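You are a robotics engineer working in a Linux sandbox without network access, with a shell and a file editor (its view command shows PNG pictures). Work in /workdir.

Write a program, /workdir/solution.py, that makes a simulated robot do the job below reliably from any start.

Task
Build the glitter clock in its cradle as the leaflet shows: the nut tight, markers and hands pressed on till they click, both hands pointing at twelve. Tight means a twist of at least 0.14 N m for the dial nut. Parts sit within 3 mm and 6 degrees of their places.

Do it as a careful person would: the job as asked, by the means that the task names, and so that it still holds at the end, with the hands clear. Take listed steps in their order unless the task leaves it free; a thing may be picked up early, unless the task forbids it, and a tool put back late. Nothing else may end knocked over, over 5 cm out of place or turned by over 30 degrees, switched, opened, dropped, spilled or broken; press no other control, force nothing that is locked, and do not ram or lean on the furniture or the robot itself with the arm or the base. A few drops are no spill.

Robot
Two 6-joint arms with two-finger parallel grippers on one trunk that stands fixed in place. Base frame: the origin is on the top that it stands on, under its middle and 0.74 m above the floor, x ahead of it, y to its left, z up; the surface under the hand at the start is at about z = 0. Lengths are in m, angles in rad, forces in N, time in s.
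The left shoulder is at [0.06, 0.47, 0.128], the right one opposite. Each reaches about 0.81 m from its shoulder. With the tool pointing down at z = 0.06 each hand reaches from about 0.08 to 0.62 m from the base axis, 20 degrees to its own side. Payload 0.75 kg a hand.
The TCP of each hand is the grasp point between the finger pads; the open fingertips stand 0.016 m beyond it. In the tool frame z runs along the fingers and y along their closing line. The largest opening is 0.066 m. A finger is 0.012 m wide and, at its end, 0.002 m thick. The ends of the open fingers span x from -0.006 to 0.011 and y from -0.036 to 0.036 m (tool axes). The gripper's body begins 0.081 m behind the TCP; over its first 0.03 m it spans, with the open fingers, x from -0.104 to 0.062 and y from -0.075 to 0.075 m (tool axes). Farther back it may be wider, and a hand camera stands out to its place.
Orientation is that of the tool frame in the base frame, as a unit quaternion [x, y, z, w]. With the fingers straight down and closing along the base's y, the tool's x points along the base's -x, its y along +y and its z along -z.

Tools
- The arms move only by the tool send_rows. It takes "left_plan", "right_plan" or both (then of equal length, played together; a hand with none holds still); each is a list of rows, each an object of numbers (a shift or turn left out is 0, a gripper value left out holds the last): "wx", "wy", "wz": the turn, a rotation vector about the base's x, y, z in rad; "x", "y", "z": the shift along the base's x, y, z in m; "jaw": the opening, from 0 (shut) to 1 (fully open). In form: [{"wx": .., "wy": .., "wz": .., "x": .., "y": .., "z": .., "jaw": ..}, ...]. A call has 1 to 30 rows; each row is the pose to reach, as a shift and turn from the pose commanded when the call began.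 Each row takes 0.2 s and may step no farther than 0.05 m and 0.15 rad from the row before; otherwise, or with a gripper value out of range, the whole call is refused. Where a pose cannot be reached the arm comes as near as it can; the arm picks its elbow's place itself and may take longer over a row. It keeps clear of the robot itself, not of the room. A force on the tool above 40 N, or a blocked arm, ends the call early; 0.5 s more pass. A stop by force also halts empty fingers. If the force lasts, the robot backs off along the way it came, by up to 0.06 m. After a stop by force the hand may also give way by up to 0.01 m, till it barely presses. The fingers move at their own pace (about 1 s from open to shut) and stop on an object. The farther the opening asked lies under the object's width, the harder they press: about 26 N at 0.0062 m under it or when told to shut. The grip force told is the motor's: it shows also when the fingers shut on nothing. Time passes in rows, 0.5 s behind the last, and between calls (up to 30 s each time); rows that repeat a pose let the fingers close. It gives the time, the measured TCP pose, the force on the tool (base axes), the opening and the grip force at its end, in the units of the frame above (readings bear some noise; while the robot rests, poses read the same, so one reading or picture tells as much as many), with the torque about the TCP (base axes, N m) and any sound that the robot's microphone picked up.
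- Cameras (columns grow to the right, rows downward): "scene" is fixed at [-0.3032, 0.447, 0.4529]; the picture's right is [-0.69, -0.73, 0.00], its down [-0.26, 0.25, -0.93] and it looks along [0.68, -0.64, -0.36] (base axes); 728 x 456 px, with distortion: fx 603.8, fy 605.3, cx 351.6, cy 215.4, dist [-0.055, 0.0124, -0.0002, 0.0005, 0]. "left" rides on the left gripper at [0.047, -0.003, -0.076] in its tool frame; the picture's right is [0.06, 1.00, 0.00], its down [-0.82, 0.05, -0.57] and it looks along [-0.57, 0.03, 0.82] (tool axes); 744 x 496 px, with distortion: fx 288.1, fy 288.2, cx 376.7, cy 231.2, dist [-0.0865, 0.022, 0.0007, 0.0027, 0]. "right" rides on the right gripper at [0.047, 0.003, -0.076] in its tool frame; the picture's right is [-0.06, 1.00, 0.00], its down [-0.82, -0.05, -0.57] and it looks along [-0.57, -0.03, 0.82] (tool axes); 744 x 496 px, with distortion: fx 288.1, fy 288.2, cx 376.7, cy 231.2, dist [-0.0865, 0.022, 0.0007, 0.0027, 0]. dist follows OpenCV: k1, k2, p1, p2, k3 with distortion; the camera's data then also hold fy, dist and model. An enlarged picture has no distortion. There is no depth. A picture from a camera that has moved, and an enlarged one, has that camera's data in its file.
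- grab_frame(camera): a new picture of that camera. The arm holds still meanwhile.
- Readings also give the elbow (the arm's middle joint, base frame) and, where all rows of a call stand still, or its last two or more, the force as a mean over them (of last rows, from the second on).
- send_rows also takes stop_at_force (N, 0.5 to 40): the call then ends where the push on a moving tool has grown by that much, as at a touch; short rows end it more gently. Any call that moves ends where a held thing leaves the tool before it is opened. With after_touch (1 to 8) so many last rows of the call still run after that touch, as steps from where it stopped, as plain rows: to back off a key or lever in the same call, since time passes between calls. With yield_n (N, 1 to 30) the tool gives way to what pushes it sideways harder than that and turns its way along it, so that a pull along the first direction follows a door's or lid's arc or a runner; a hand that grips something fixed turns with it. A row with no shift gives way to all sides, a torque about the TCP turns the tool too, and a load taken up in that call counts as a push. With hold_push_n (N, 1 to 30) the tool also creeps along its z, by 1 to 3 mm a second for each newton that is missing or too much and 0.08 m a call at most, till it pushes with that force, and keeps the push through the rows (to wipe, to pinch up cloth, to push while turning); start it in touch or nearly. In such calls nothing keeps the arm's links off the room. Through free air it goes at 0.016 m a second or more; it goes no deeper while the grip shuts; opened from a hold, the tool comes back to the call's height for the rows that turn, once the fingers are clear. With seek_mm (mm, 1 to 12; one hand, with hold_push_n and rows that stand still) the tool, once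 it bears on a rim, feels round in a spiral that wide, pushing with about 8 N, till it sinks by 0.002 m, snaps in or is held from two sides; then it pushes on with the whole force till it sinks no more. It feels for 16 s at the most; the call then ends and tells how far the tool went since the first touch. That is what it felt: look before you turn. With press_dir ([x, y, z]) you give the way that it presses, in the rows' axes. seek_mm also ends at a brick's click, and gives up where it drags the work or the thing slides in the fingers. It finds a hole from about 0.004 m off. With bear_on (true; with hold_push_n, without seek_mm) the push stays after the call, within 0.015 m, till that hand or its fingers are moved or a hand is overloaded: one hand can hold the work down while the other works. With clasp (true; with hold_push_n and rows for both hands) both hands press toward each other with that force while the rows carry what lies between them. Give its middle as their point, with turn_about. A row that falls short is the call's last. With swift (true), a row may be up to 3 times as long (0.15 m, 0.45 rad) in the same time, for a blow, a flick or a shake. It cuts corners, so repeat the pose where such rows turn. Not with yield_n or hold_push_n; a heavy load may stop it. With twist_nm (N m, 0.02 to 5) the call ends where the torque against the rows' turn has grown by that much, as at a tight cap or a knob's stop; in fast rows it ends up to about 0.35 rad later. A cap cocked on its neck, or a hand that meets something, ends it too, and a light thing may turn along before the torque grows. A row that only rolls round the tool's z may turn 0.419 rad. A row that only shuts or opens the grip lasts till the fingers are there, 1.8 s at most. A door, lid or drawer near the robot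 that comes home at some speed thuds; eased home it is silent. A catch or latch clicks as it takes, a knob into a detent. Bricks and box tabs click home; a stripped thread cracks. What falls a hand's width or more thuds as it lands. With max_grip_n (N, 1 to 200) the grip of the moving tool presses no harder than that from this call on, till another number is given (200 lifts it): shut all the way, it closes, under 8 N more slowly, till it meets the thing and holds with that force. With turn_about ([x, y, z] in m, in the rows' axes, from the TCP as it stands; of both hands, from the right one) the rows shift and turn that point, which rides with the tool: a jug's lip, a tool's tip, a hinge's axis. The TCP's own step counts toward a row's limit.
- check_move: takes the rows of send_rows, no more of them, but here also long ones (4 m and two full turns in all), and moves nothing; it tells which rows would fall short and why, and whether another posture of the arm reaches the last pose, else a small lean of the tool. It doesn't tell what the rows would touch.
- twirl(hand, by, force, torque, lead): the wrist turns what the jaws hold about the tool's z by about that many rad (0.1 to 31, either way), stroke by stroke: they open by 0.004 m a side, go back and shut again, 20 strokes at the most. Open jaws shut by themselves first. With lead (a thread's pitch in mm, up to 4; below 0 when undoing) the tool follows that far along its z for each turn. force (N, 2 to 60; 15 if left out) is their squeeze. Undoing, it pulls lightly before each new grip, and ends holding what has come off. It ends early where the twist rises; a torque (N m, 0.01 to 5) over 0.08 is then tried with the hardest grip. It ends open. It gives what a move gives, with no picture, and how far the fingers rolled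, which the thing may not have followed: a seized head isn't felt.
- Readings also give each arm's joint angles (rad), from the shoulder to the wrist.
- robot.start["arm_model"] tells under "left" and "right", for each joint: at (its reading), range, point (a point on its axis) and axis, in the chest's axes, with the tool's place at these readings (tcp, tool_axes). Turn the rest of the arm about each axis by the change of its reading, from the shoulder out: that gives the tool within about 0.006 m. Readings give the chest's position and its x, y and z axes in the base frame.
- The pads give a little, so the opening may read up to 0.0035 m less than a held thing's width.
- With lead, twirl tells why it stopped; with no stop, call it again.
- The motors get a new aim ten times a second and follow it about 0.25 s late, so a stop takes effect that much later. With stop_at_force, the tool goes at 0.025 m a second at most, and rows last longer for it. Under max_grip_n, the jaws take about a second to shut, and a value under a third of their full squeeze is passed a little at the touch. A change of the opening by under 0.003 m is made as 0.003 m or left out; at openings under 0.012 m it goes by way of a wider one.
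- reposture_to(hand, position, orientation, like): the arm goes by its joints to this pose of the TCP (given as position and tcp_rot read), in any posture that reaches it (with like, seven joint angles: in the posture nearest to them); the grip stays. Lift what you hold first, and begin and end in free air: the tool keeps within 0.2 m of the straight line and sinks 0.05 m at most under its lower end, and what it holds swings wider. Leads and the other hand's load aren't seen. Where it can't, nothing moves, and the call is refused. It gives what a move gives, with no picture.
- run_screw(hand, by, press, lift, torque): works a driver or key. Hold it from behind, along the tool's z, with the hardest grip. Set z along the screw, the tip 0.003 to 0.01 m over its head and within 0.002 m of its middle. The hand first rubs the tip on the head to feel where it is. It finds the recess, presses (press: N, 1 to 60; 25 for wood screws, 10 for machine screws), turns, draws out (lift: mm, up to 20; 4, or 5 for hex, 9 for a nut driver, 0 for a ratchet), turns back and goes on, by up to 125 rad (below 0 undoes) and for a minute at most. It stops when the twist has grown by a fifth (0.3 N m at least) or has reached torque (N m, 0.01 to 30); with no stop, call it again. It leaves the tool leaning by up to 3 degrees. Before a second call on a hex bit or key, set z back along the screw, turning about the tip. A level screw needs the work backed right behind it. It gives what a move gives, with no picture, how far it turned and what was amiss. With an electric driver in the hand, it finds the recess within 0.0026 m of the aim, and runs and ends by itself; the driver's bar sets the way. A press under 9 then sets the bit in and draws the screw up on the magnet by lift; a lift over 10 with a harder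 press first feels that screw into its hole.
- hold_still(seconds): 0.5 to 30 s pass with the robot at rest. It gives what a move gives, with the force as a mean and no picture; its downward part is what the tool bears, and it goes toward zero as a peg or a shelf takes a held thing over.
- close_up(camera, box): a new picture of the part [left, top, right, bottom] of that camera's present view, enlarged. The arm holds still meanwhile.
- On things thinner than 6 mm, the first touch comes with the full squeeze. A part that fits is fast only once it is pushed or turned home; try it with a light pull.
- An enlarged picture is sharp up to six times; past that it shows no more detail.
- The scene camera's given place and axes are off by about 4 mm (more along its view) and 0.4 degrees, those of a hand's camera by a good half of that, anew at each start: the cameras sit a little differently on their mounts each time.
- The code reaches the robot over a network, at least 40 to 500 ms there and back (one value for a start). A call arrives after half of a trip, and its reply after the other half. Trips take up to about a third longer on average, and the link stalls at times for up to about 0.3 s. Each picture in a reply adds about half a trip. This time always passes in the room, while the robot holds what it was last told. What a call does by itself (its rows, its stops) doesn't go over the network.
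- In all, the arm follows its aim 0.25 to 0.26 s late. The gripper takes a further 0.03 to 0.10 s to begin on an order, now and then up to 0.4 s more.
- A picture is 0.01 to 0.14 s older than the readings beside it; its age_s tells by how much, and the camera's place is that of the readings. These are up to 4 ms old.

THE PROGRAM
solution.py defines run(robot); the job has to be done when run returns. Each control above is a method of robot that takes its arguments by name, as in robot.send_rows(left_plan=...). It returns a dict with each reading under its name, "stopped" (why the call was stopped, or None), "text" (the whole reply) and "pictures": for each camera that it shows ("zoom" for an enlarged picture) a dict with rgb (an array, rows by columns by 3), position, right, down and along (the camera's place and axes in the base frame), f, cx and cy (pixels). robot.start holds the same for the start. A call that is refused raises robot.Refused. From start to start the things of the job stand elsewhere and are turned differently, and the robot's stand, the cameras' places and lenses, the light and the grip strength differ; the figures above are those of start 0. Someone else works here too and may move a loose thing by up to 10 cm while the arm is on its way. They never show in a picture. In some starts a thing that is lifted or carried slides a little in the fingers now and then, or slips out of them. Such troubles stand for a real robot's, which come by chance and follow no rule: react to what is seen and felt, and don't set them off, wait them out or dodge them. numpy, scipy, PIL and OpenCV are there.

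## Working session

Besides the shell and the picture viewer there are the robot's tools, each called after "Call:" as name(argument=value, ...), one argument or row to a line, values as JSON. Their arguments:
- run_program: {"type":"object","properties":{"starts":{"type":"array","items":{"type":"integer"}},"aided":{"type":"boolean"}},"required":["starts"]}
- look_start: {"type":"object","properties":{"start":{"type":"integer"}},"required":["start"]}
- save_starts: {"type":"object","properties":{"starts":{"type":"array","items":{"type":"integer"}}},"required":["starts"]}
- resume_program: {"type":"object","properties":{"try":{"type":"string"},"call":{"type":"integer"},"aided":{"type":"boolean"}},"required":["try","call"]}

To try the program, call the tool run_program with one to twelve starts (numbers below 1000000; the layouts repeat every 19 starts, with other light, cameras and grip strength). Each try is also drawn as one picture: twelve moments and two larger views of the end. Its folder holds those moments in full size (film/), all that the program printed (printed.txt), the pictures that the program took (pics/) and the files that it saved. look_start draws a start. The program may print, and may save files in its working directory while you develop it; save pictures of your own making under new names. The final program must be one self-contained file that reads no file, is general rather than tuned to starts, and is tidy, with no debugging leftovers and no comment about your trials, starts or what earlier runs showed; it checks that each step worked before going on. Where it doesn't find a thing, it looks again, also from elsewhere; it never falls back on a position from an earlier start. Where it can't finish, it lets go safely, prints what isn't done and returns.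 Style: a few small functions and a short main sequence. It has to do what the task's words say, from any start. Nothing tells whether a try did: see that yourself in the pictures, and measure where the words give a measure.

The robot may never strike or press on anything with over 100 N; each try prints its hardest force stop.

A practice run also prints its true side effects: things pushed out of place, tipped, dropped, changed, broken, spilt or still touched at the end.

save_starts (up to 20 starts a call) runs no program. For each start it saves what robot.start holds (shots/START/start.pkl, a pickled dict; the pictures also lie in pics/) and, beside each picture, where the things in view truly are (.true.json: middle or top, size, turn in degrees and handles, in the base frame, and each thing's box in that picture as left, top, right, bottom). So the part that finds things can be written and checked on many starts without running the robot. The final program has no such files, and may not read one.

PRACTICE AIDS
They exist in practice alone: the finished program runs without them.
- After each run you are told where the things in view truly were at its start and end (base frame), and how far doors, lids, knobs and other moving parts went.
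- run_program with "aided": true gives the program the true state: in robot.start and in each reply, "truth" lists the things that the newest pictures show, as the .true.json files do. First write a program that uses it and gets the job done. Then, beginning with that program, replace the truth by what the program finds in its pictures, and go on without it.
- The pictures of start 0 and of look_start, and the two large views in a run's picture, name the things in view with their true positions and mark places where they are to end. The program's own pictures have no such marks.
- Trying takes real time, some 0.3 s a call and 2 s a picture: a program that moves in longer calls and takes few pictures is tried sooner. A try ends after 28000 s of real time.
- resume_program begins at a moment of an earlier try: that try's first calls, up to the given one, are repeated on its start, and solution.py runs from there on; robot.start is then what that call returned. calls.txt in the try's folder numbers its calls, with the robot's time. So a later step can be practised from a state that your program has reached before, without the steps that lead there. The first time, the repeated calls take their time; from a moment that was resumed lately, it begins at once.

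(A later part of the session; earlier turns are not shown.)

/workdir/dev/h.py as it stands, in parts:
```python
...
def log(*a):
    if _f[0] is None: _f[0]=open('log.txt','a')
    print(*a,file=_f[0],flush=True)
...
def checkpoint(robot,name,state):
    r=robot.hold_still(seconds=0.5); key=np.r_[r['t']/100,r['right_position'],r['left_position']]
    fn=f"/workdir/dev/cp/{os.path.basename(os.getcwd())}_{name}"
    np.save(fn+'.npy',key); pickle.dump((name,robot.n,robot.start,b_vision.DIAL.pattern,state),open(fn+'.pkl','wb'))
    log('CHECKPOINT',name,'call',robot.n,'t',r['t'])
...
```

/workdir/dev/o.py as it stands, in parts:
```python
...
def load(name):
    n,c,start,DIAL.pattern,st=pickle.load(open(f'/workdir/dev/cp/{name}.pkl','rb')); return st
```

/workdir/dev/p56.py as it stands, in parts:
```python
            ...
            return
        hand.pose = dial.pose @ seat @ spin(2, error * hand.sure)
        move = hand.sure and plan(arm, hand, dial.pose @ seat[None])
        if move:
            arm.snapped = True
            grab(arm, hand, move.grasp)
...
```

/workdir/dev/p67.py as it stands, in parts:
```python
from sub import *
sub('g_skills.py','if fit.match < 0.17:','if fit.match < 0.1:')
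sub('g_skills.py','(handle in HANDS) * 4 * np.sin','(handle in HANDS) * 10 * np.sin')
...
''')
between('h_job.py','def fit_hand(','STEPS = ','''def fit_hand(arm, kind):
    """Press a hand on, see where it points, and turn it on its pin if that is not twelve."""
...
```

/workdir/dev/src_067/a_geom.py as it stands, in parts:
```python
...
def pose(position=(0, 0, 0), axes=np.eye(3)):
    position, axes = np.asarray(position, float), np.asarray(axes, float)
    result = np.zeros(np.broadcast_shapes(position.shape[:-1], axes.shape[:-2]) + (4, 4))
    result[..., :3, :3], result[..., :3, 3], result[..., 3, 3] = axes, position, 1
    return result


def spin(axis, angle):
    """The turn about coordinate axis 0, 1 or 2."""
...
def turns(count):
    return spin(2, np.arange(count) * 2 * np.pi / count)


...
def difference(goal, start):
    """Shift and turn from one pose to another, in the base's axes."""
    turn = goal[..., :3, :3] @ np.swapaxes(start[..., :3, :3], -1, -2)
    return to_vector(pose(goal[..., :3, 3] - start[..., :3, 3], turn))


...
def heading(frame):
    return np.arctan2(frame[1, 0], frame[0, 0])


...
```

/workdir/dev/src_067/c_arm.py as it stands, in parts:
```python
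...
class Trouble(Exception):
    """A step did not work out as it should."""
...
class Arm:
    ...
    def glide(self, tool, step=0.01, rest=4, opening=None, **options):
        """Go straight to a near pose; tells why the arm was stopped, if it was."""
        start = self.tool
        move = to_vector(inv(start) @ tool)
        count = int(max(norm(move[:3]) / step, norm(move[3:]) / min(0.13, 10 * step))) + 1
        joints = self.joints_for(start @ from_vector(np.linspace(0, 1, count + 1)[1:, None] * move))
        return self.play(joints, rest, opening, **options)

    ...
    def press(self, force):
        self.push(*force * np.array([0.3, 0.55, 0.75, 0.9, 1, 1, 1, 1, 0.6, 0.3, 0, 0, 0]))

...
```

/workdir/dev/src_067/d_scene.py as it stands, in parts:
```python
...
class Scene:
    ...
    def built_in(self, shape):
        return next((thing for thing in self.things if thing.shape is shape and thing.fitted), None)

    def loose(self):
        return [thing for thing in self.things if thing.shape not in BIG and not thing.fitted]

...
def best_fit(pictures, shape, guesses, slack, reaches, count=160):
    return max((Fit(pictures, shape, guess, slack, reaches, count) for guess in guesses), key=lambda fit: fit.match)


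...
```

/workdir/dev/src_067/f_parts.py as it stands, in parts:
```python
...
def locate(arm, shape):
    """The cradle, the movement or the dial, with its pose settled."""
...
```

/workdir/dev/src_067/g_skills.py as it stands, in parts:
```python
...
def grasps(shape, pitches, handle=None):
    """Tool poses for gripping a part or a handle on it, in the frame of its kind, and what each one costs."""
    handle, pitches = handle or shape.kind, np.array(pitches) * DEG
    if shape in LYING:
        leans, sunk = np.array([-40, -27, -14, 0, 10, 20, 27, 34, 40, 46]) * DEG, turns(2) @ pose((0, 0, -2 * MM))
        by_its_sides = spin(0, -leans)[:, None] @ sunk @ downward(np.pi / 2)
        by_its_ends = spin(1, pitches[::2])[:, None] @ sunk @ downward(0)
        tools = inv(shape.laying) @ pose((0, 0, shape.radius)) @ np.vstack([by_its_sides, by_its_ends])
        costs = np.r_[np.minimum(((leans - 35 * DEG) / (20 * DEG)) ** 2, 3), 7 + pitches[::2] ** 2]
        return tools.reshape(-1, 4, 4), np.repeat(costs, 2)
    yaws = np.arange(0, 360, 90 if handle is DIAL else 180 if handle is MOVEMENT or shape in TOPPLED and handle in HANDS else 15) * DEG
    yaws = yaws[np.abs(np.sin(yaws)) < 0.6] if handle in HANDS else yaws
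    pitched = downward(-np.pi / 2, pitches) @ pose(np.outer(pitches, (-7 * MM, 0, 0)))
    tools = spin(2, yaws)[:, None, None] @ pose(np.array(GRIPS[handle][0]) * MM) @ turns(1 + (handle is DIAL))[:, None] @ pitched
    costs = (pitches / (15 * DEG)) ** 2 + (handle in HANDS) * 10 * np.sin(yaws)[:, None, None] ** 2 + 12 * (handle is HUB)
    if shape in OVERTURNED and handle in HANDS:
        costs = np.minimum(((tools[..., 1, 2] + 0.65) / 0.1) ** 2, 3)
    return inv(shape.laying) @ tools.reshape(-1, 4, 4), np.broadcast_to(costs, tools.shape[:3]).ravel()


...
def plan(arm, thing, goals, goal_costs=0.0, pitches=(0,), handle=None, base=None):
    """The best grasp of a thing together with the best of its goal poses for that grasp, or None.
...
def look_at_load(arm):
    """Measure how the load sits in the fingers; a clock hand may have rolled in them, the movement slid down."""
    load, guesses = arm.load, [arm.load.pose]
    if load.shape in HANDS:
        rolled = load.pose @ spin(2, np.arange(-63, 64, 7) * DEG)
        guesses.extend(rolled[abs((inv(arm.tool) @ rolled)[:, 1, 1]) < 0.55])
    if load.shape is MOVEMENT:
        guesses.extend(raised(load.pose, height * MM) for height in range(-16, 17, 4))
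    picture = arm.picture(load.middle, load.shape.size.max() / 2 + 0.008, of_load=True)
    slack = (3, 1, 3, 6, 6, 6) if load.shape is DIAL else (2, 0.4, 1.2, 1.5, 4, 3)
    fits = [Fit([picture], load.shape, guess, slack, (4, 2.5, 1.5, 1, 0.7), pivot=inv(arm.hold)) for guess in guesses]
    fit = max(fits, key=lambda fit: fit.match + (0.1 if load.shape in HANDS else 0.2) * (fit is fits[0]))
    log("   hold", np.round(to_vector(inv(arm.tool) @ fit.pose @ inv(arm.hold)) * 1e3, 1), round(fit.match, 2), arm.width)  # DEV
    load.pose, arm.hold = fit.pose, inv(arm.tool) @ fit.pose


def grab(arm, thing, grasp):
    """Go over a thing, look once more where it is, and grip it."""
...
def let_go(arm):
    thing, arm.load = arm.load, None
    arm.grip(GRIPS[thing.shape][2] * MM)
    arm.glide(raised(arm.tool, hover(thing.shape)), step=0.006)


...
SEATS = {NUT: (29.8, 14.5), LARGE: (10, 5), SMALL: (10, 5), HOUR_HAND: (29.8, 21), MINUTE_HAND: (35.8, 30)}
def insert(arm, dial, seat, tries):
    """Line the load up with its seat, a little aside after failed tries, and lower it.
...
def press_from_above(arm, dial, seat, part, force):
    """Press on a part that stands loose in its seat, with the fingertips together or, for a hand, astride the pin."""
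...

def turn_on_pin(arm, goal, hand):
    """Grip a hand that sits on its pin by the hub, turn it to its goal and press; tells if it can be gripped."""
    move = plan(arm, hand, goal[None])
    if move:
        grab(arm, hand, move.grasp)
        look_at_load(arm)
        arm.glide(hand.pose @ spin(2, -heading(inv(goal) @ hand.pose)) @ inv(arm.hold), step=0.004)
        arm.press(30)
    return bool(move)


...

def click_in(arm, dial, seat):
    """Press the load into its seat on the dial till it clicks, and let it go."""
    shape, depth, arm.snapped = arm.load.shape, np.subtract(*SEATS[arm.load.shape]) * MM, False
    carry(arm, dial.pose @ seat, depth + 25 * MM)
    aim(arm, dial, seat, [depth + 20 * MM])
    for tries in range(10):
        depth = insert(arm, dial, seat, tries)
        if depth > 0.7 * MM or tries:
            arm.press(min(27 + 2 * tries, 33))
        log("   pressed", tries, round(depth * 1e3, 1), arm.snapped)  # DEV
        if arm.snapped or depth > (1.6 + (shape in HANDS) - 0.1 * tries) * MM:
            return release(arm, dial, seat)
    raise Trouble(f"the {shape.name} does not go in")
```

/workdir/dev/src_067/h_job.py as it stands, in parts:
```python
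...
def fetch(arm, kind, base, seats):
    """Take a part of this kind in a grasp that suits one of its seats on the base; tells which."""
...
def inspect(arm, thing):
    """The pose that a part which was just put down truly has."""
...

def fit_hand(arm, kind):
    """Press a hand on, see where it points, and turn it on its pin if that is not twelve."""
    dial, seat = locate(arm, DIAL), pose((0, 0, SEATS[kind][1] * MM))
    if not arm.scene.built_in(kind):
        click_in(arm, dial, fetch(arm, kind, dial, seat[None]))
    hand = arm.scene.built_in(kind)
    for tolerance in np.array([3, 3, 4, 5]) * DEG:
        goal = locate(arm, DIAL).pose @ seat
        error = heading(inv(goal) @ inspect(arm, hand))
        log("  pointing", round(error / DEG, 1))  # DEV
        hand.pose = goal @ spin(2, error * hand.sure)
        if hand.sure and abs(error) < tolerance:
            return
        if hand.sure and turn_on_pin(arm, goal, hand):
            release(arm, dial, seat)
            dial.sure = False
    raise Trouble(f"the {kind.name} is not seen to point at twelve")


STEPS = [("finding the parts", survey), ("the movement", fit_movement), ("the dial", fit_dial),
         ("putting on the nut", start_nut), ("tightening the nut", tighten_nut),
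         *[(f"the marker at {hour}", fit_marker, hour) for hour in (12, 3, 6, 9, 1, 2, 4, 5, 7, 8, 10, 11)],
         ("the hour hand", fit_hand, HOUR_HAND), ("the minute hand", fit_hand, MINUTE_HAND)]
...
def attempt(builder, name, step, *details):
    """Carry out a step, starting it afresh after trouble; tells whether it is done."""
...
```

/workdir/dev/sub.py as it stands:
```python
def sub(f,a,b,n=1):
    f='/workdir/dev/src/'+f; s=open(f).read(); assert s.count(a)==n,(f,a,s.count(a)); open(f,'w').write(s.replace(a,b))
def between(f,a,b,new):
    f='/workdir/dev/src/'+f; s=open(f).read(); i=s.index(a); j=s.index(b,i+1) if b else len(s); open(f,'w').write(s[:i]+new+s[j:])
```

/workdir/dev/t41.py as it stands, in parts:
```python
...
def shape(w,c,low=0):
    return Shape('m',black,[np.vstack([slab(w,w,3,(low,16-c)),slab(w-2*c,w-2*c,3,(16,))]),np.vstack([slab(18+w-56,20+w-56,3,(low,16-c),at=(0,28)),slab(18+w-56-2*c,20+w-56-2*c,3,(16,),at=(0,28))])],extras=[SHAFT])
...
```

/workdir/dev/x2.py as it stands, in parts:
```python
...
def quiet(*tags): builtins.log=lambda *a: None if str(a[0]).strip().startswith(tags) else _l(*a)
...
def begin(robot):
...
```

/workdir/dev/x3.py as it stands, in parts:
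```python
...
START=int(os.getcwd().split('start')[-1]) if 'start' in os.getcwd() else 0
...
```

```bash
cd /workdir/dev; cat > p68.py <<'EOF'
from sub import *
g='g_skills.py'
sub(g,'''(handle in HANDS) * 10 * np.sin(yaws)[:, None, None] ** 2''','''(handle in HANDS) * 120 * np.sin(yaws)[:, None, None] ** 4''')
sub(g,'''    """Measure how the load sits in the fingers; a clock hand may have rolled in them, the movement slid down."""
''','''    """Measure how the load sits in the fingers: a clock hand may have rolled in them, the movement slid down."""
''')
sub(g,'''    fit = max(fits, key=lambda fit: fit.match + (0.1 if load.shape in HANDS else 0.2) * (fit is fits[0]))
''','''    fit = max(fits, key=lambda fit: (fit.support / 30 if load.shape in HANDS else fit.match) + 0.2 * (fit is fits[0]))
''')
sub(g,'''round(fit.match, 2), arm.width)  # DEV
    load.pose, arm.hold = fit.pose, inv(arm.tool) @ fit.pose
''','''round(fit.match, 2), round(fit.support), arm.width)  # DEV
    load.pose, arm.hold = fit.pose, inv(arm.tool) @ fit.pose
    return fit
''')
between(g,'def turn_on_pin','def click_in','''def line_up(arm, goal):
    """Turn a clock hand on its pin till it is seen to point at twelve, for it cannot be turned once it has clicked.

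    Tells if it may be pressed: it does point there, and no finger bears on its blade.
    """
    for _ in range(3):
        fit = look_at_load(arm)
        error = heading(inv(goal) @ fit.pose)
        log("   line_up", round(error / DEG, 1), round(arm.hold[1, 1], 2))  # DEV
        if fit.support > 28 and abs(error) < 2 * DEG:
            return abs(arm.hold[1, 1]) < 0.4
        arm.glide(fit.pose @ spin(2, -error) @ inv(arm.hold), step=0.004)
    return False


def grip_afresh(arm, goal, hand):
    """Take a hand that is still loose on its pin anew, as it may swing when it is let go; tells if it points at twelve."""
    for count in range(3):
        picture = arm.picture(hand.middle, hand.shape.radius)
        fit = best_fit([picture], hand.shape, goal @ turns(45), (2, 2, 3, 3, 3, 5), (4, 2, 1))
        log("  loose hand", np.round(difference(fit.pose, goal) * 1e3, 1), round(fit.match, 2))  # DEV
        hand.pose, hand.askew = fit.pose if fit.match > 0.25 else goal, True
        at_twelve = fit.match > 0.25 and abs(heading(inv(goal) @ fit.pose)) < 2.5 * DEG
        move = plan(arm, hand, goal[None])
        if count and at_twelve or not move:
            return at_twelve
        grab(arm, hand, move.grasp)
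        if line_up(arm, goal):
            arm.press(30)
        let_go(arm)
        if arm.snapped:
            return True
    return False


def release(arm, dial, seat):
    """Let go of a part in its seat, and press on it from above unless it has clicked; failing that, it is loose."""
    part = arm.load
    let_go(arm)
    for force in (29, 34, 38):
        lined_up = arm.snapped or part.shape not in HANDS or grip_afresh(arm, dial.pose @ seat, part)
        part.pose, part.sure, part.askew = dial.pose @ seat, True, True
        if lined_up and not arm.snapped:
            press_from_above(arm, dial, seat, part, force)
    if not arm.snapped:
        raise Trouble(f"the {part.shape.name} has not clicked")
    part.fitted, part.askew = True, False


''')
sub(g,'''        if depth > 0.7 * MM or tries:
''','''        if (depth > 0.7 * MM or tries) and (shape not in HANDS or line_up(arm, dial.pose @ seat)):
''')
between('h_job.py','def fit_hand','STEPS = ','''def fit_hand(arm, kind):
    dial, seat = locate(arm, DIAL), pose((0, 0, SEATS[kind][1] * MM))
    if not arm.scene.built_in(kind):
        click_in(arm, dial, fetch(arm, kind, dial, seat[None]))
    hand = arm.scene.built_in(kind)
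    error = heading(inv(dial.pose @ seat) @ inspect(arm, hand))
    log("  pointing", round(error / DEG, 1))  # DEV
    if not hand.sure or abs(error) > 6 * DEG:
        print(f"Not done: the {kind.name} has clicked, but is not seen to point at twelve")
    hand.pose, hand.sure = hand.pose if hand.sure else dial.pose @ seat, True


''')
EOF
python3 p68.py; cat sub.py; grep -n "def grip_afresh" -B3 src/g_skills.py; sed -n '/^def click_in/,$p' src/g_skills.py; sed -n '/^def fit_hand/,/^def lift/p' src/h_job.py; cat x2.py
```

```text
def sub(f,a,b,n=1):
    f='/workdir/dev/src/'+f; s=open(f).read(); assert s.count(a)==n,(f,a,s.count(a)); open(f,'w').write(s.replace(a,b))
def between(f,a,b,new):
    f='/workdir/dev/src/'+f; s=open(f).read(); i=s.index(a); j=s.index(b,i+1) if b else len(s); open(f,'w').write(s[:i]+new+s[j:])
321-    return False
322-
323-
324:def grip_afresh(arm, goal, hand):
def click_in(arm, dial, seat):
    """Press the load into its seat on the dial till it clicks, and let it go."""
    shape, depth, arm.snapped = arm.load.shape, np.subtract(*SEATS[arm.load.shape]) * MM, False
    carry(arm, dial.pose @ seat, depth + 25 * MM)
    aim(arm, dial, seat, [depth + 20 * MM])
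    for tries in range(10):
        depth = insert(arm, dial, seat, tries)
        if (depth > 0.7 * MM or tries) and (shape not in HANDS or line_up(arm, dial.pose @ seat)):
            arm.press(min(27 + 2 * tries, 33))
        log("   pressed", tries, round(depth * 1e3, 1), arm.snapped)  # DEV
        if arm.snapped or depth > (1.6 + (shape in HANDS) - 0.1 * tries) * MM:
            return release(arm, dial, seat)
    raise Trouble(f"the {shape.name} does not go in")
def fit_hand(arm, kind):
    dial, seat = locate(arm, DIAL), pose((0, 0, SEATS[kind][1] * MM))
    if not arm.scene.built_in(kind):
        click_in(arm, dial, fetch(arm, kind, dial, seat[None]))
    hand = arm.scene.built_in(kind)
    error = heading(inv(dial.pose @ seat) @ inspect(arm, hand))
    log("  pointing", round(error / DEG, 1))  # DEV
    if not hand.sure or abs(error) > 6 * DEG:
        print(f"Not done: the {kind.name} has clicked, but is not seen to point at twelve")
    hand.pose, hand.sure = hand.pose if hand.sure else dial.pose @ seat, True


STEPS = [("finding the parts", survey), ("the movement", fit_movement), ("the dial", fit_dial),
         ("putting on the nut", start_nut), ("tightening the nut", tighten_nut),
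         *[(f"the marker at {hour}", fit_marker, hour) for hour in (12, 3, 6, 9, 1, 2, 4, 5, 7, 8, 10, 11)],
         ("the hour hand", fit_hand, HOUR_HAND), ("the minute hand", fit_hand, MINUTE_HAND)]


# ---------------------------------------------------------------- the main sequence

def lift(arm):
"""dev main: the job with a checkpoint after each step; resumes from the checkpoint it is started at"""
import sys; sys.path.insert(0,'/workdir/dev')
from h import *
import h_job
from h_job import *
del log
import builtins,traceback
_l=builtins.log
def quiet(*tags): builtins.log=lambda *a: None if str(a[0]).strip().startswith(tags) else _l(*a)
np.set_printoptions(linewidth=200,formatter={'float':lambda v:f'{v:5.1f}'})
def T(robot,names=('adle',' nut','dial','ment')):
    robot.grab_frame(camera='right'); log('      TRUTH',[(x['name'][-6:],x['centre'],x['yaw'],x['tilt']) for x in robot.truth if x['name'][-4:] in names])
def begin(robot):
    robot=Counted(robot)
    if robot.start['t']>1:
        name,st,r=restore(robot); R,L=st['R'],st['L']
        for a in(L,R):
            for k,v in dict(aimed=a.joints,snapped=False,shunned=[],rounds=0,held_width=0).items(): a.__dict__.setdefault(k,v)
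            a.note(r)
        for t in R.scene.things: t.__dict__.setdefault('setbacks',0); t.__dict__.setdefault('askew',False); t.__dict__.setdefault('turned',0)
        R.scene.__dict__.setdefault('missing',None)
    else:
        scene=Scene(); R,L=Arm(robot,'right',scene),Arm(robot,'left',scene); st=dict(R=R,L=L,done=0)
    R.partner,L.partner=L,R
    return robot,st,R,L
def go(robot,st,R,steps=None):
    for i in steps or range(st['done'],len(STEPS)):
        t0=time.process_time()
        try: ok=attempt(R,*STEPS[i])
        except Exception: log(traceback.format_exc()); raise
        log('  cpu',round(time.process_time()-t0,1))
        if not ok: log('FAILED',STEPS[i][0]); attempt(R,'clear',withdraw); return
        st['done']=i+1; checkpoint(robot,f's{i:02d}',st)
    attempt(R,'clear',withdraw); log('FINISHED',robot.t,robot.n)
```

```bash
cd /workdir/dev; python3 - <<'EOF'
from sub import *
sub('h_job.py','''    if not hand.sure or abs(error) > 6 * DEG:
        print(f"Not done: the {kind.name} has clicked, but is not seen to point at twelve")
    hand.pose, hand.sure = hand.pose if hand.sure else dial.pose @ seat, True
''','''    hand.pose = dial.pose @ seat @ spin(2, error * hand.sure)
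    if not hand.sure or abs(error) > 6 * DEG:
        print(f"Not done: the {kind.name} has clicked, but is not seen to point at twelve")
''')
EOF
cat > /workdir/solution.py <<'EOF'
import sys; sys.path.insert(0,'/workdir/dev')
from x3 import *
import g_skills
cv2.setNumThreads(1); LIMIT[:]=1200,1500; quiet('settle')
W={44:(20,-10),41:(5,25),42:(-25,4)}.get(START)
_aim=g_skills.aim
def aim2(arm,base,seat,heights):
    _aim(arm,base,seat,heights)
    if W and arm.load.shape in HANDS and heights[0]<.02:
        a=W[HANDS.index(arm.load.shape)]; arm.hold=arm.hold@spin(2,a*DEG); log('CORRUPT',a)
g_skills.aim=aim2
_grasps=g_skills.grasps
def grasps2(shape,pitches,handle=None):
    T,c=_grasps(shape,pitches,handle)
    if START==48 and shape in HANDS and len(pitches)==3: c=c+30*(abs(T[:,1,1])<.45)+10*(T[:,1,0]>0)
    return T,c
g_skills.grasps=grasps2
def run(robot):
    robot,st,R,L=begin(robot)
    for i in (0,1,2,17,18):
        if not attempt(R,*STEPS[i]): log('FAILED',STEPS[i][0]); return
        st['done']=i+1; checkpoint(robot,f's{i:02d}',st)
    log('FINISHED',robot.t,robot.n)
EOF
```

```text
(no output)
```

Call:
run_program(
  starts=[44,48,41,42],
  aided=true,
)

```text
start 44: the program ran to its end; ended at 407 s after 227 calls; force stops 0; side effects: none; picture: runs/068_start44/film.png
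truly, at the start (base frame, m): clock cradle middle [0.268, -0.194, 0.021], turned -90.0 degrees; clock movement middle [0.171, -0.347, 0.024], turned -84.0 degrees; glitter clock dial middle [0.332, -0.414, 0.05], turned -89.0 degrees; dial nut middle [0.376, -0.106, 0.005], turned 87.0 degrees; small hour marker middle [0.168, 0.054, 0.012], turned -85.0 degrees; small hour marker middle [0.217, 0.013, 0.012], turned -85.0 degrees; large hour marker middle [0.213, 0.058, 0.012], turned -85.0 degrees; small hour marker middle [0.262, 0.017, 0.012], turned -85.0 degrees; small hour marker middle [0.176, -0.036, 0.012], turned -85.0 degrees; large hour marker middle [0.225, -0.076, 0.012], turned -85.0 degrees; small hour marker middle [0.132, -0.153, 0.007], turned 132.0 degrees; small hour marker middle [0.221, -0.032, 0.012], turned -85.0 degrees; large hour marker middle [0.266, -0.027, 0.012], turned -85.0 degrees; small hour marker middle [0.258, 0.062, 0.012], turned -85.0 degrees; small hour marker middle [0.145, -0.203, 0.007], turned 43.0 degrees; large hour marker middle [0.172, 0.009, 0.012], turned -85.0 degrees
truly, at the end (base frame, m): clock cradle middle [0.291, -0.253, 0.021], turned -91.0 degrees; clock movement middle [0.192, -0.528, 0.016], turned 78.0 degrees; glitter clock dial middle [0.332, -0.415, 0.05], turned -89.0 degrees; dial nut middle [0.376, -0.106, 0.005], turned 87.0 degrees; small hour marker middle [0.168, 0.054, 0.012], turned -85.0 degrees; small hour marker middle [0.217, 0.013, 0.012], turned -85.0 degrees; large hour marker middle [0.213, 0.058, 0.012], turned -85.0 degrees; small hour marker middle [0.262, 0.017, 0.012], turned -85.0 degrees; small hour marker middle [0.176, -0.036, 0.012], turned -85.0 degrees; large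 hour marker middle [0.225, -0.076, 0.012], turned -85.0 degrees; small hour marker middle [0.132, -0.153, 0.007], turned 132.0 degrees; small hour marker middle [0.221, -0.032, 0.012], turned -85.0 degrees; large hour marker middle [0.266, -0.027, 0.012], turned -85.0 degrees; small hour marker middle [0.258, 0.062, 0.012], turned -85.0 degrees; small hour marker middle [0.145, -0.203, 0.007], turned 43.0 degrees; large hour marker middle [0.172, 0.009, 0.012], turned -85.0 degrees
Trouble with the movement: the cradle is no longer where it was
Trouble with the movement: the movement has slipped out of the fingers
Trouble with the movement: the movement cannot be made out
Trouble with the movement: the movement cannot be made out
Trouble with the movement: the movement cannot be made out
Trouble with the movement: the movement cannot be made out

start 48: the program ran to its end; ended at 584 s after 317 calls; force stops 0; side effects: none; picture: runs/068_start48/film.png
truly, at the start (base frame, m): clock cradle middle [0.334, -0.226, 0.021], turned -78.0 degrees; clock movement middle [0.13, -0.27, 0.024], turned 152.0 degrees; glitter clock dial middle [0.293, -0.423, 0.05], turned -95.0 degrees; dial nut middle [0.37, -0.06, 0.005], turned 30.0 degrees; small hour marker middle [0.163, 0.079, 0.012], turned -90.0 degrees; small hour marker middle [0.208, 0.034, 0.012], turned -90.0 degrees; large hour marker middle [0.208, 0.079, 0.012], turned -90.0 degrees; small hour marker middle [0.331, 0.081, 0.007], turned 170.0 degrees; small hour marker middle [0.163, -0.011, 0.012], turned -90.0 degrees; large hour marker middle [0.208, -0.056, 0.012], turned -90.0 degrees; small hour marker middle [0.209, -0.171, 0.007], turned -72.0 degrees; small hour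 marker middle [0.208, -0.011, 0.012], turned -90.0 degrees; large hour marker middle [0.309, -0.048, 0.008], turned -48.0 degrees; small hour marker middle [0.253, 0.079, 0.012], turned -90.0 degrees; small hour marker middle [0.219, -0.118, 0.007], turned 111.0 degrees; large hour marker middle [0.103, 0.041, 0.008], turned 109.0 degrees
truly, at the end (base frame, m): clock cradle middle [0.332, -0.226, 0.021], turned -78.0 degrees; clock movement middle [0.337, -0.225, 0.053], turned -78.0 degrees; glitter clock dial middle [0.332, -0.227, 0.047], turned -78.0 degrees; dial nut middle [0.37, -0.06, 0.005], turned 30.0 degrees; small hour marker middle [0.163, 0.079, 0.012], turned -90.0 degrees; small hour marker middle [0.208, 0.034, 0.012], turned -90.0 degrees; large hour marker middle [0.208, 0.079, 0.012], turned -90.0 degrees; small hour marker middle [0.331, 0.081, 0.007], turned 170.0 degrees; small hour marker middle [0.163, -0.011, 0.012], turned -90.0 degrees; large hour marker middle [0.208, -0.056, 0.012], turned -90.0 degrees; small hour marker middle [0.209, -0.171, 0.007], turned -72.0 degrees; small hour marker middle [0.208, -0.011, 0.012], turned -90.0 degrees; large hour marker middle [0.309, -0.048, 0.008], turned -48.0 degrees; small hour marker middle [0.253, 0.079, 0.012], turned -90.0 degrees; small hour marker middle [0.219, -0.118, 0.007], turned 111.0 degrees; large hour marker middle [0.103, 0.041, 0.008], turned 109.0 degrees

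start 41: the program ran to its end; ended at 540 s after 291 calls; force stops 0; side effects: none; picture: runs/068_start41/film.png
truly, at the start (base frame, m): clock cradle middle [0.318, -0.244, 0.021], turned -90.0 degrees; clock movement middle [0.063, -0.315, 0.024], turned -67.0 degrees; glitter clock dial middle [0.263, -0.446, 0.05], turned -98.0 degrees; dial nut middle [0.447, -0.2, 0.005], turned -179.0 degrees; small hour marker middle [0.181, 0.022, 0.007], turned 83.0 degrees; small hour marker middle [0.257, -0.01, 0.012], turned -91.0 degrees; large hour marker middle [0.258, 0.035, 0.012], turned -91.0 degrees; small hour marker middle [0.341, -0.019, 0.007], turned 115.0 degrees; small hour marker middle [0.212, -0.054, 0.012], turned -91.0 degrees; large hour marker middle [0.168, -0.192, 0.008], turned 9.0 degrees; small hour marker middle [0.153, -0.231, 0.007], turned 65.0 degrees; small hour marker middle [0.257, -0.055, 0.012], turned -91.0 degrees; large hour marker middle [0.302, -0.055, 0.012], turned -91.0 degrees; small hour marker middle [0.303, 0.035, 0.012], turned -91.0 degrees; small hour marker middle [0.343, -0.148, 0.007], turned -113.0 degrees; large hour marker middle [0.212, -0.009, 0.012], turned -91.0 degrees
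truly, at the end (base frame, m): clock cradle middle [0.318, -0.243, 0.021], turned -90.0 degrees; clock movement middle [0.323, -0.244, 0.053], turned -90.0 degrees; glitter clock dial middle [0.318, -0.244, 0.047], turned -90.0 degrees; dial nut middle [0.447, -0.2, 0.005], turned -179.0 degrees; small hour marker middle [0.181, 0.022, 0.007], turned 83.0 degrees; small hour marker middle [0.257, -0.01, 0.012], turned -91.0 degrees; large hour marker middle [0.258, 0.035, 0.012], turned -91.0 degrees; small hour marker middle [0.341, -0.019, 0.007], turned 115.0 degrees; small hour marker middle [0.212, -0.054, 0.012], turned -91.0 degrees; large hour marker middle [0.168, -0.192, 0.008], turned 9.0 degrees; small hour marker middle [0.153, -0.231, 0.007], turned 65.0 degrees; small hour marker middle [0.257, -0.055, 0.012], turned -91.0 degrees; large hour marker middle [0.302, -0.055, 0.012], turned -91.0 degrees; small hour marker middle [0.303, 0.035, 0.012], turned -91.0 degrees; small hour marker middle [0.414, -0.145, 0.007], turned -42.0 degrees; large hour marker middle [0.212, -0.009, 0.012], turned -91.0 degrees
Trouble with the movement: the movement has slipped out of the fingers

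start 42: the program ran to its end; ended at 528 s after 247 calls; force stops 0; side effects: none; picture: runs/068_start42/film.png
truly, at the start (base frame, m): clock cradle middle [0.379, -0.234, 0.021], turned -104.0 degrees; clock movement middle [0.198, -0.255, 0.024], turned -63.0 degrees; glitter clock dial middle [0.42, -0.422, 0.05], turned -85.0 degrees; dial nut middle [0.456, -0.083, 0.005], turned -92.0 degrees; small hour marker middle [0.088, 0.029, 0.007], turned 68.0 degrees; small hour marker middle [0.308, 0.034, 0.012], turned -90.0 degrees; large hour marker middle [0.308, 0.079, 0.012], turned -90.0 degrees; small hour marker middle [0.476, -0.042, 0.007], turned -105.0 degrees; small hour marker middle [0.263, -0.011, 0.012], turned -90.0 degrees; large hour marker middle [0.308, -0.056, 0.012], turned -90.0 degrees; small hour marker middle [0.164, -0.171, 0.007], turned -105.0 degrees; small hour marker middle [0.308, -0.011, 0.012], turned -90.0 degrees; large hour marker middle [0.416, -0.109, 0.008], turned -4.0 degrees; small hour marker middle [0.353, 0.079, 0.012], turned -90.0 degrees; small hour marker middle [0.38, -0.122, 0.007], turned -173.0 degrees; large hour marker middle [0.12, -0.035, 0.008], turned -131.0 degrees
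truly, at the end (base frame, m): clock cradle middle [0.379, -0.233, 0.021], turned -104.0 degrees; clock movement middle [0.384, -0.235, 0.053], turned -105.0 degrees; glitter clock dial middle [0.379, -0.234, 0.047], turned -105.0 degrees; dial nut middle [0.456, -0.083, 0.005], turned -92.0 degrees; small hour marker middle [0.088, 0.029, 0.007], turned 68.0 degrees; small hour marker middle [0.308, 0.034, 0.012], turned -90.0 degrees; large hour marker middle [0.308, 0.079, 0.012], turned -90.0 degrees; small hour marker middle [0.476, -0.042, 0.007], turned -105.0 degrees; small hour marker middle [0.263, -0.011, 0.012], turned -90.0 degrees; large hour marker middle [0.308, -0.056, 0.012], turned -90.0 degrees; small hour marker middle [0.164, -0.171, 0.007], turned -105.0 degrees; small hour marker middle [0.308, -0.011, 0.012], turned -90.0 degrees; large hour marker middle [0.416, -0.109, 0.008], turned -4.0 degrees; small hour marker middle [0.353, 0.079, 0.012], turned -90.0 degrees; small hour marker middle [0.38, -0.122, 0.007], turned -173.0 degrees; large hour marker middle [0.12, -0.035, 0.008], turned -131.0 degrees
```

```bash
cd /workdir; grep -v "^  pic " runs/068_start44/log.txt | sed -n '/STEP the movement 0/,$p' | cut -c1-180 | head -90; for s in 48 41 42; do echo == $s; sed -n '/STEP the hour hand/,$p' runs/068_start$s/log.txt | grep -E "STEP|CORRUPT|line_up|pressed|pointing|loose hand|TROUBLE"; done
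```

```text
STEP the movement 0 t 68.6 call 38
  measured cradle [269.0 -195.0   0.5] -90.2 0.75
  measured movement [166.7 -348.0   0.3] -83.7 0.62
  plan movement right inf inf
  plan movement right 2.0 0.6
  plan movement left inf inf
   hover [ -0.4  -0.1  -0.0  -0.2  -2.4  -2.1] 0.71
   down [  0.5   0.7   0.3   1.1  -3.5  -0.3]
   gripped 0.0062 [  0.5   0.8   0.3   2.4  -0.7   3.1]
   hold [ -0.4  -0.0   0.3   0.7   3.3  -2.9] 0.88 69 0.0062
   hold [  0.1   0.2   0.2  -4.8  -1.5   0.9] 0.89 69 0.0062
   lower [ -0.2  -0.7   0.3  -2.6   3.1   0.2] [  0.0  -0.2  -1.5]
  measured movement [119.9 -100.7   0.0] -140.1 0.71
  plan movement right 2.6 0.9
   hover [  0.3   0.2   0.2   0.8   1.6  -0.3] 0.6
   down [  0.7   0.9   0.3   0.3  -3.8  -2.5]
   gripped 0.0549 [  0.2   0.4   0.7  -2.3  -0.3  -4.3]
   hold [ -0.3   0.4  -0.2  -4.8  -1.7   1.9] 0.52 83 0.0549
   hold [ -0.1   0.0  -0.1   4.9   5.6   0.8] 0.59 94 0.0549
   sight [  0.0   0.0  -0.0   0.0   0.0  -0.0] 0.0 0
TROUBLE the movement the cradle is no longer where it was
  [93 send_rows] stopped in row 6 (right hand): the held thing left the tool; the commanded pose is now the measured one ['heard: thud']
TROUBLE the movement the movement has slipped out of the fingers
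  MOVED cradle [269.0 -195.0   0.5] [291.4 -254.2  -0.4] 0.6998925944764406 76.28829279793203
  view [  1.4   5.6  -1.0   3.4  17.0  41.3] 0.97
   adjust [  0.0]
  view [ -0.8  -0.4   0.1   2.1  -2.4  -2.8] 0.94
   adjust [  0.3   0.2]
  view [ -3.0  -2.9  -0.4  -4.0  -5.3  -1.8] 0.93
   adjust [  0.2   0.3   0.2]
  view [ -0.3   0.9   0.0   2.0   1.9  -1.6] 0.96
   adjust [  0.1   0.2   0.2   0.3]
  view [  0.1   1.3   0.5 -11.3  -1.2   0.7] 0.84
   adjust [  0.4   0.8   0.8   0.5   2.1]
  view [ -0.8  -0.8  -0.1   2.8   3.4  -2.9] 0.91
   adjust [  0.4   0.6   0.7   0.8   2.5   0.9]
  view [ -0.5   0.1  -0.1   3.4   0.1  -2.7] 0.96
   adjust [  0.4   0.6   0.7   0.7   2.6   0.9   0.6]
  view [  0.1   0.4   0.1  -4.5   3.2  -0.2] 0.93
   adjust [  0.2   0.3   0.3   0.4   0.4   0.2   0.6]
  offset [ -1.9  -2.6]
STEP the movement 2 t 253.4 call 140
  measured cradle [291.4 -254.4   0.3] -91.0 0.7
  traced [217.2 -544.7  -3.2 408.4 -177.0 2310.4] 0.04
TROUBLE the movement the movement cannot be made out
STEP the movement 3 t 299.0 call 169
  traced [301.5 -157.1  45.1 416.2  53.5 -2224.5] 0.01
TROUBLE the movement the movement cannot be made out
STEP the movement 4 t 337.4 call 191
  traced [301.6 -168.2  49.4 286.1 -307.6 -2431.9] 0.01
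TROUBLE the movement the movement cannot be made out
STEP the movement 5 t 396.6 call 221
  traced [304.0 -161.3  49.5 439.4 130.8 -2633.2] 0.02
TROUBLE the movement the movement cannot be made out
FAILED the movement
== 48
STEP the hour hand 0 t 229.5 call 123
   line_up 0.2 -0.48
   pressed 0 7.3 False
  loose hand [ -0.1   0.2   1.0 -19.1  18.0  10.8] 0.87
   line_up 1.8 0.02
  pointing 1.9
STEP the minute hand 0 t 355.6 call 194
   line_up -0.8 0.44
   pressed 0 5.6 False
  loose hand [  0.1   0.5   1.0  -5.6  10.6   4.5] 0.79
   line_up -0.2 -0.0
  pointing -0.5
== 41
STEP the hour hand 0 t 391.5 call 205
CORRUPT 5
   line_up -5.1 -0.07
   line_up -0.4 -0.08
   pressed 0 7.0 True
  pointing -1.8
STEP the minute hand 0 t 470.4 call 252
CORRUPT 25
   line_up -25.3 0.02
   line_up -0.4 0.02
   pressed 0 5.2 True
  pointing -1.0
== 42
STEP the hour hand 0 t 250.4 call 117
CORRUPT -25
   line_up 25.3 0.01
   line_up -0.1 0.0
   pressed 0 7.4 True
  pointing 0.1
STEP the minute hand 0 t 332.6 call 157
CORRUPT 4
   line_up -3.6 -0.01
   line_up -0.2 -0.01
   pressed 0 5.6 True
  pointing -0.3
```

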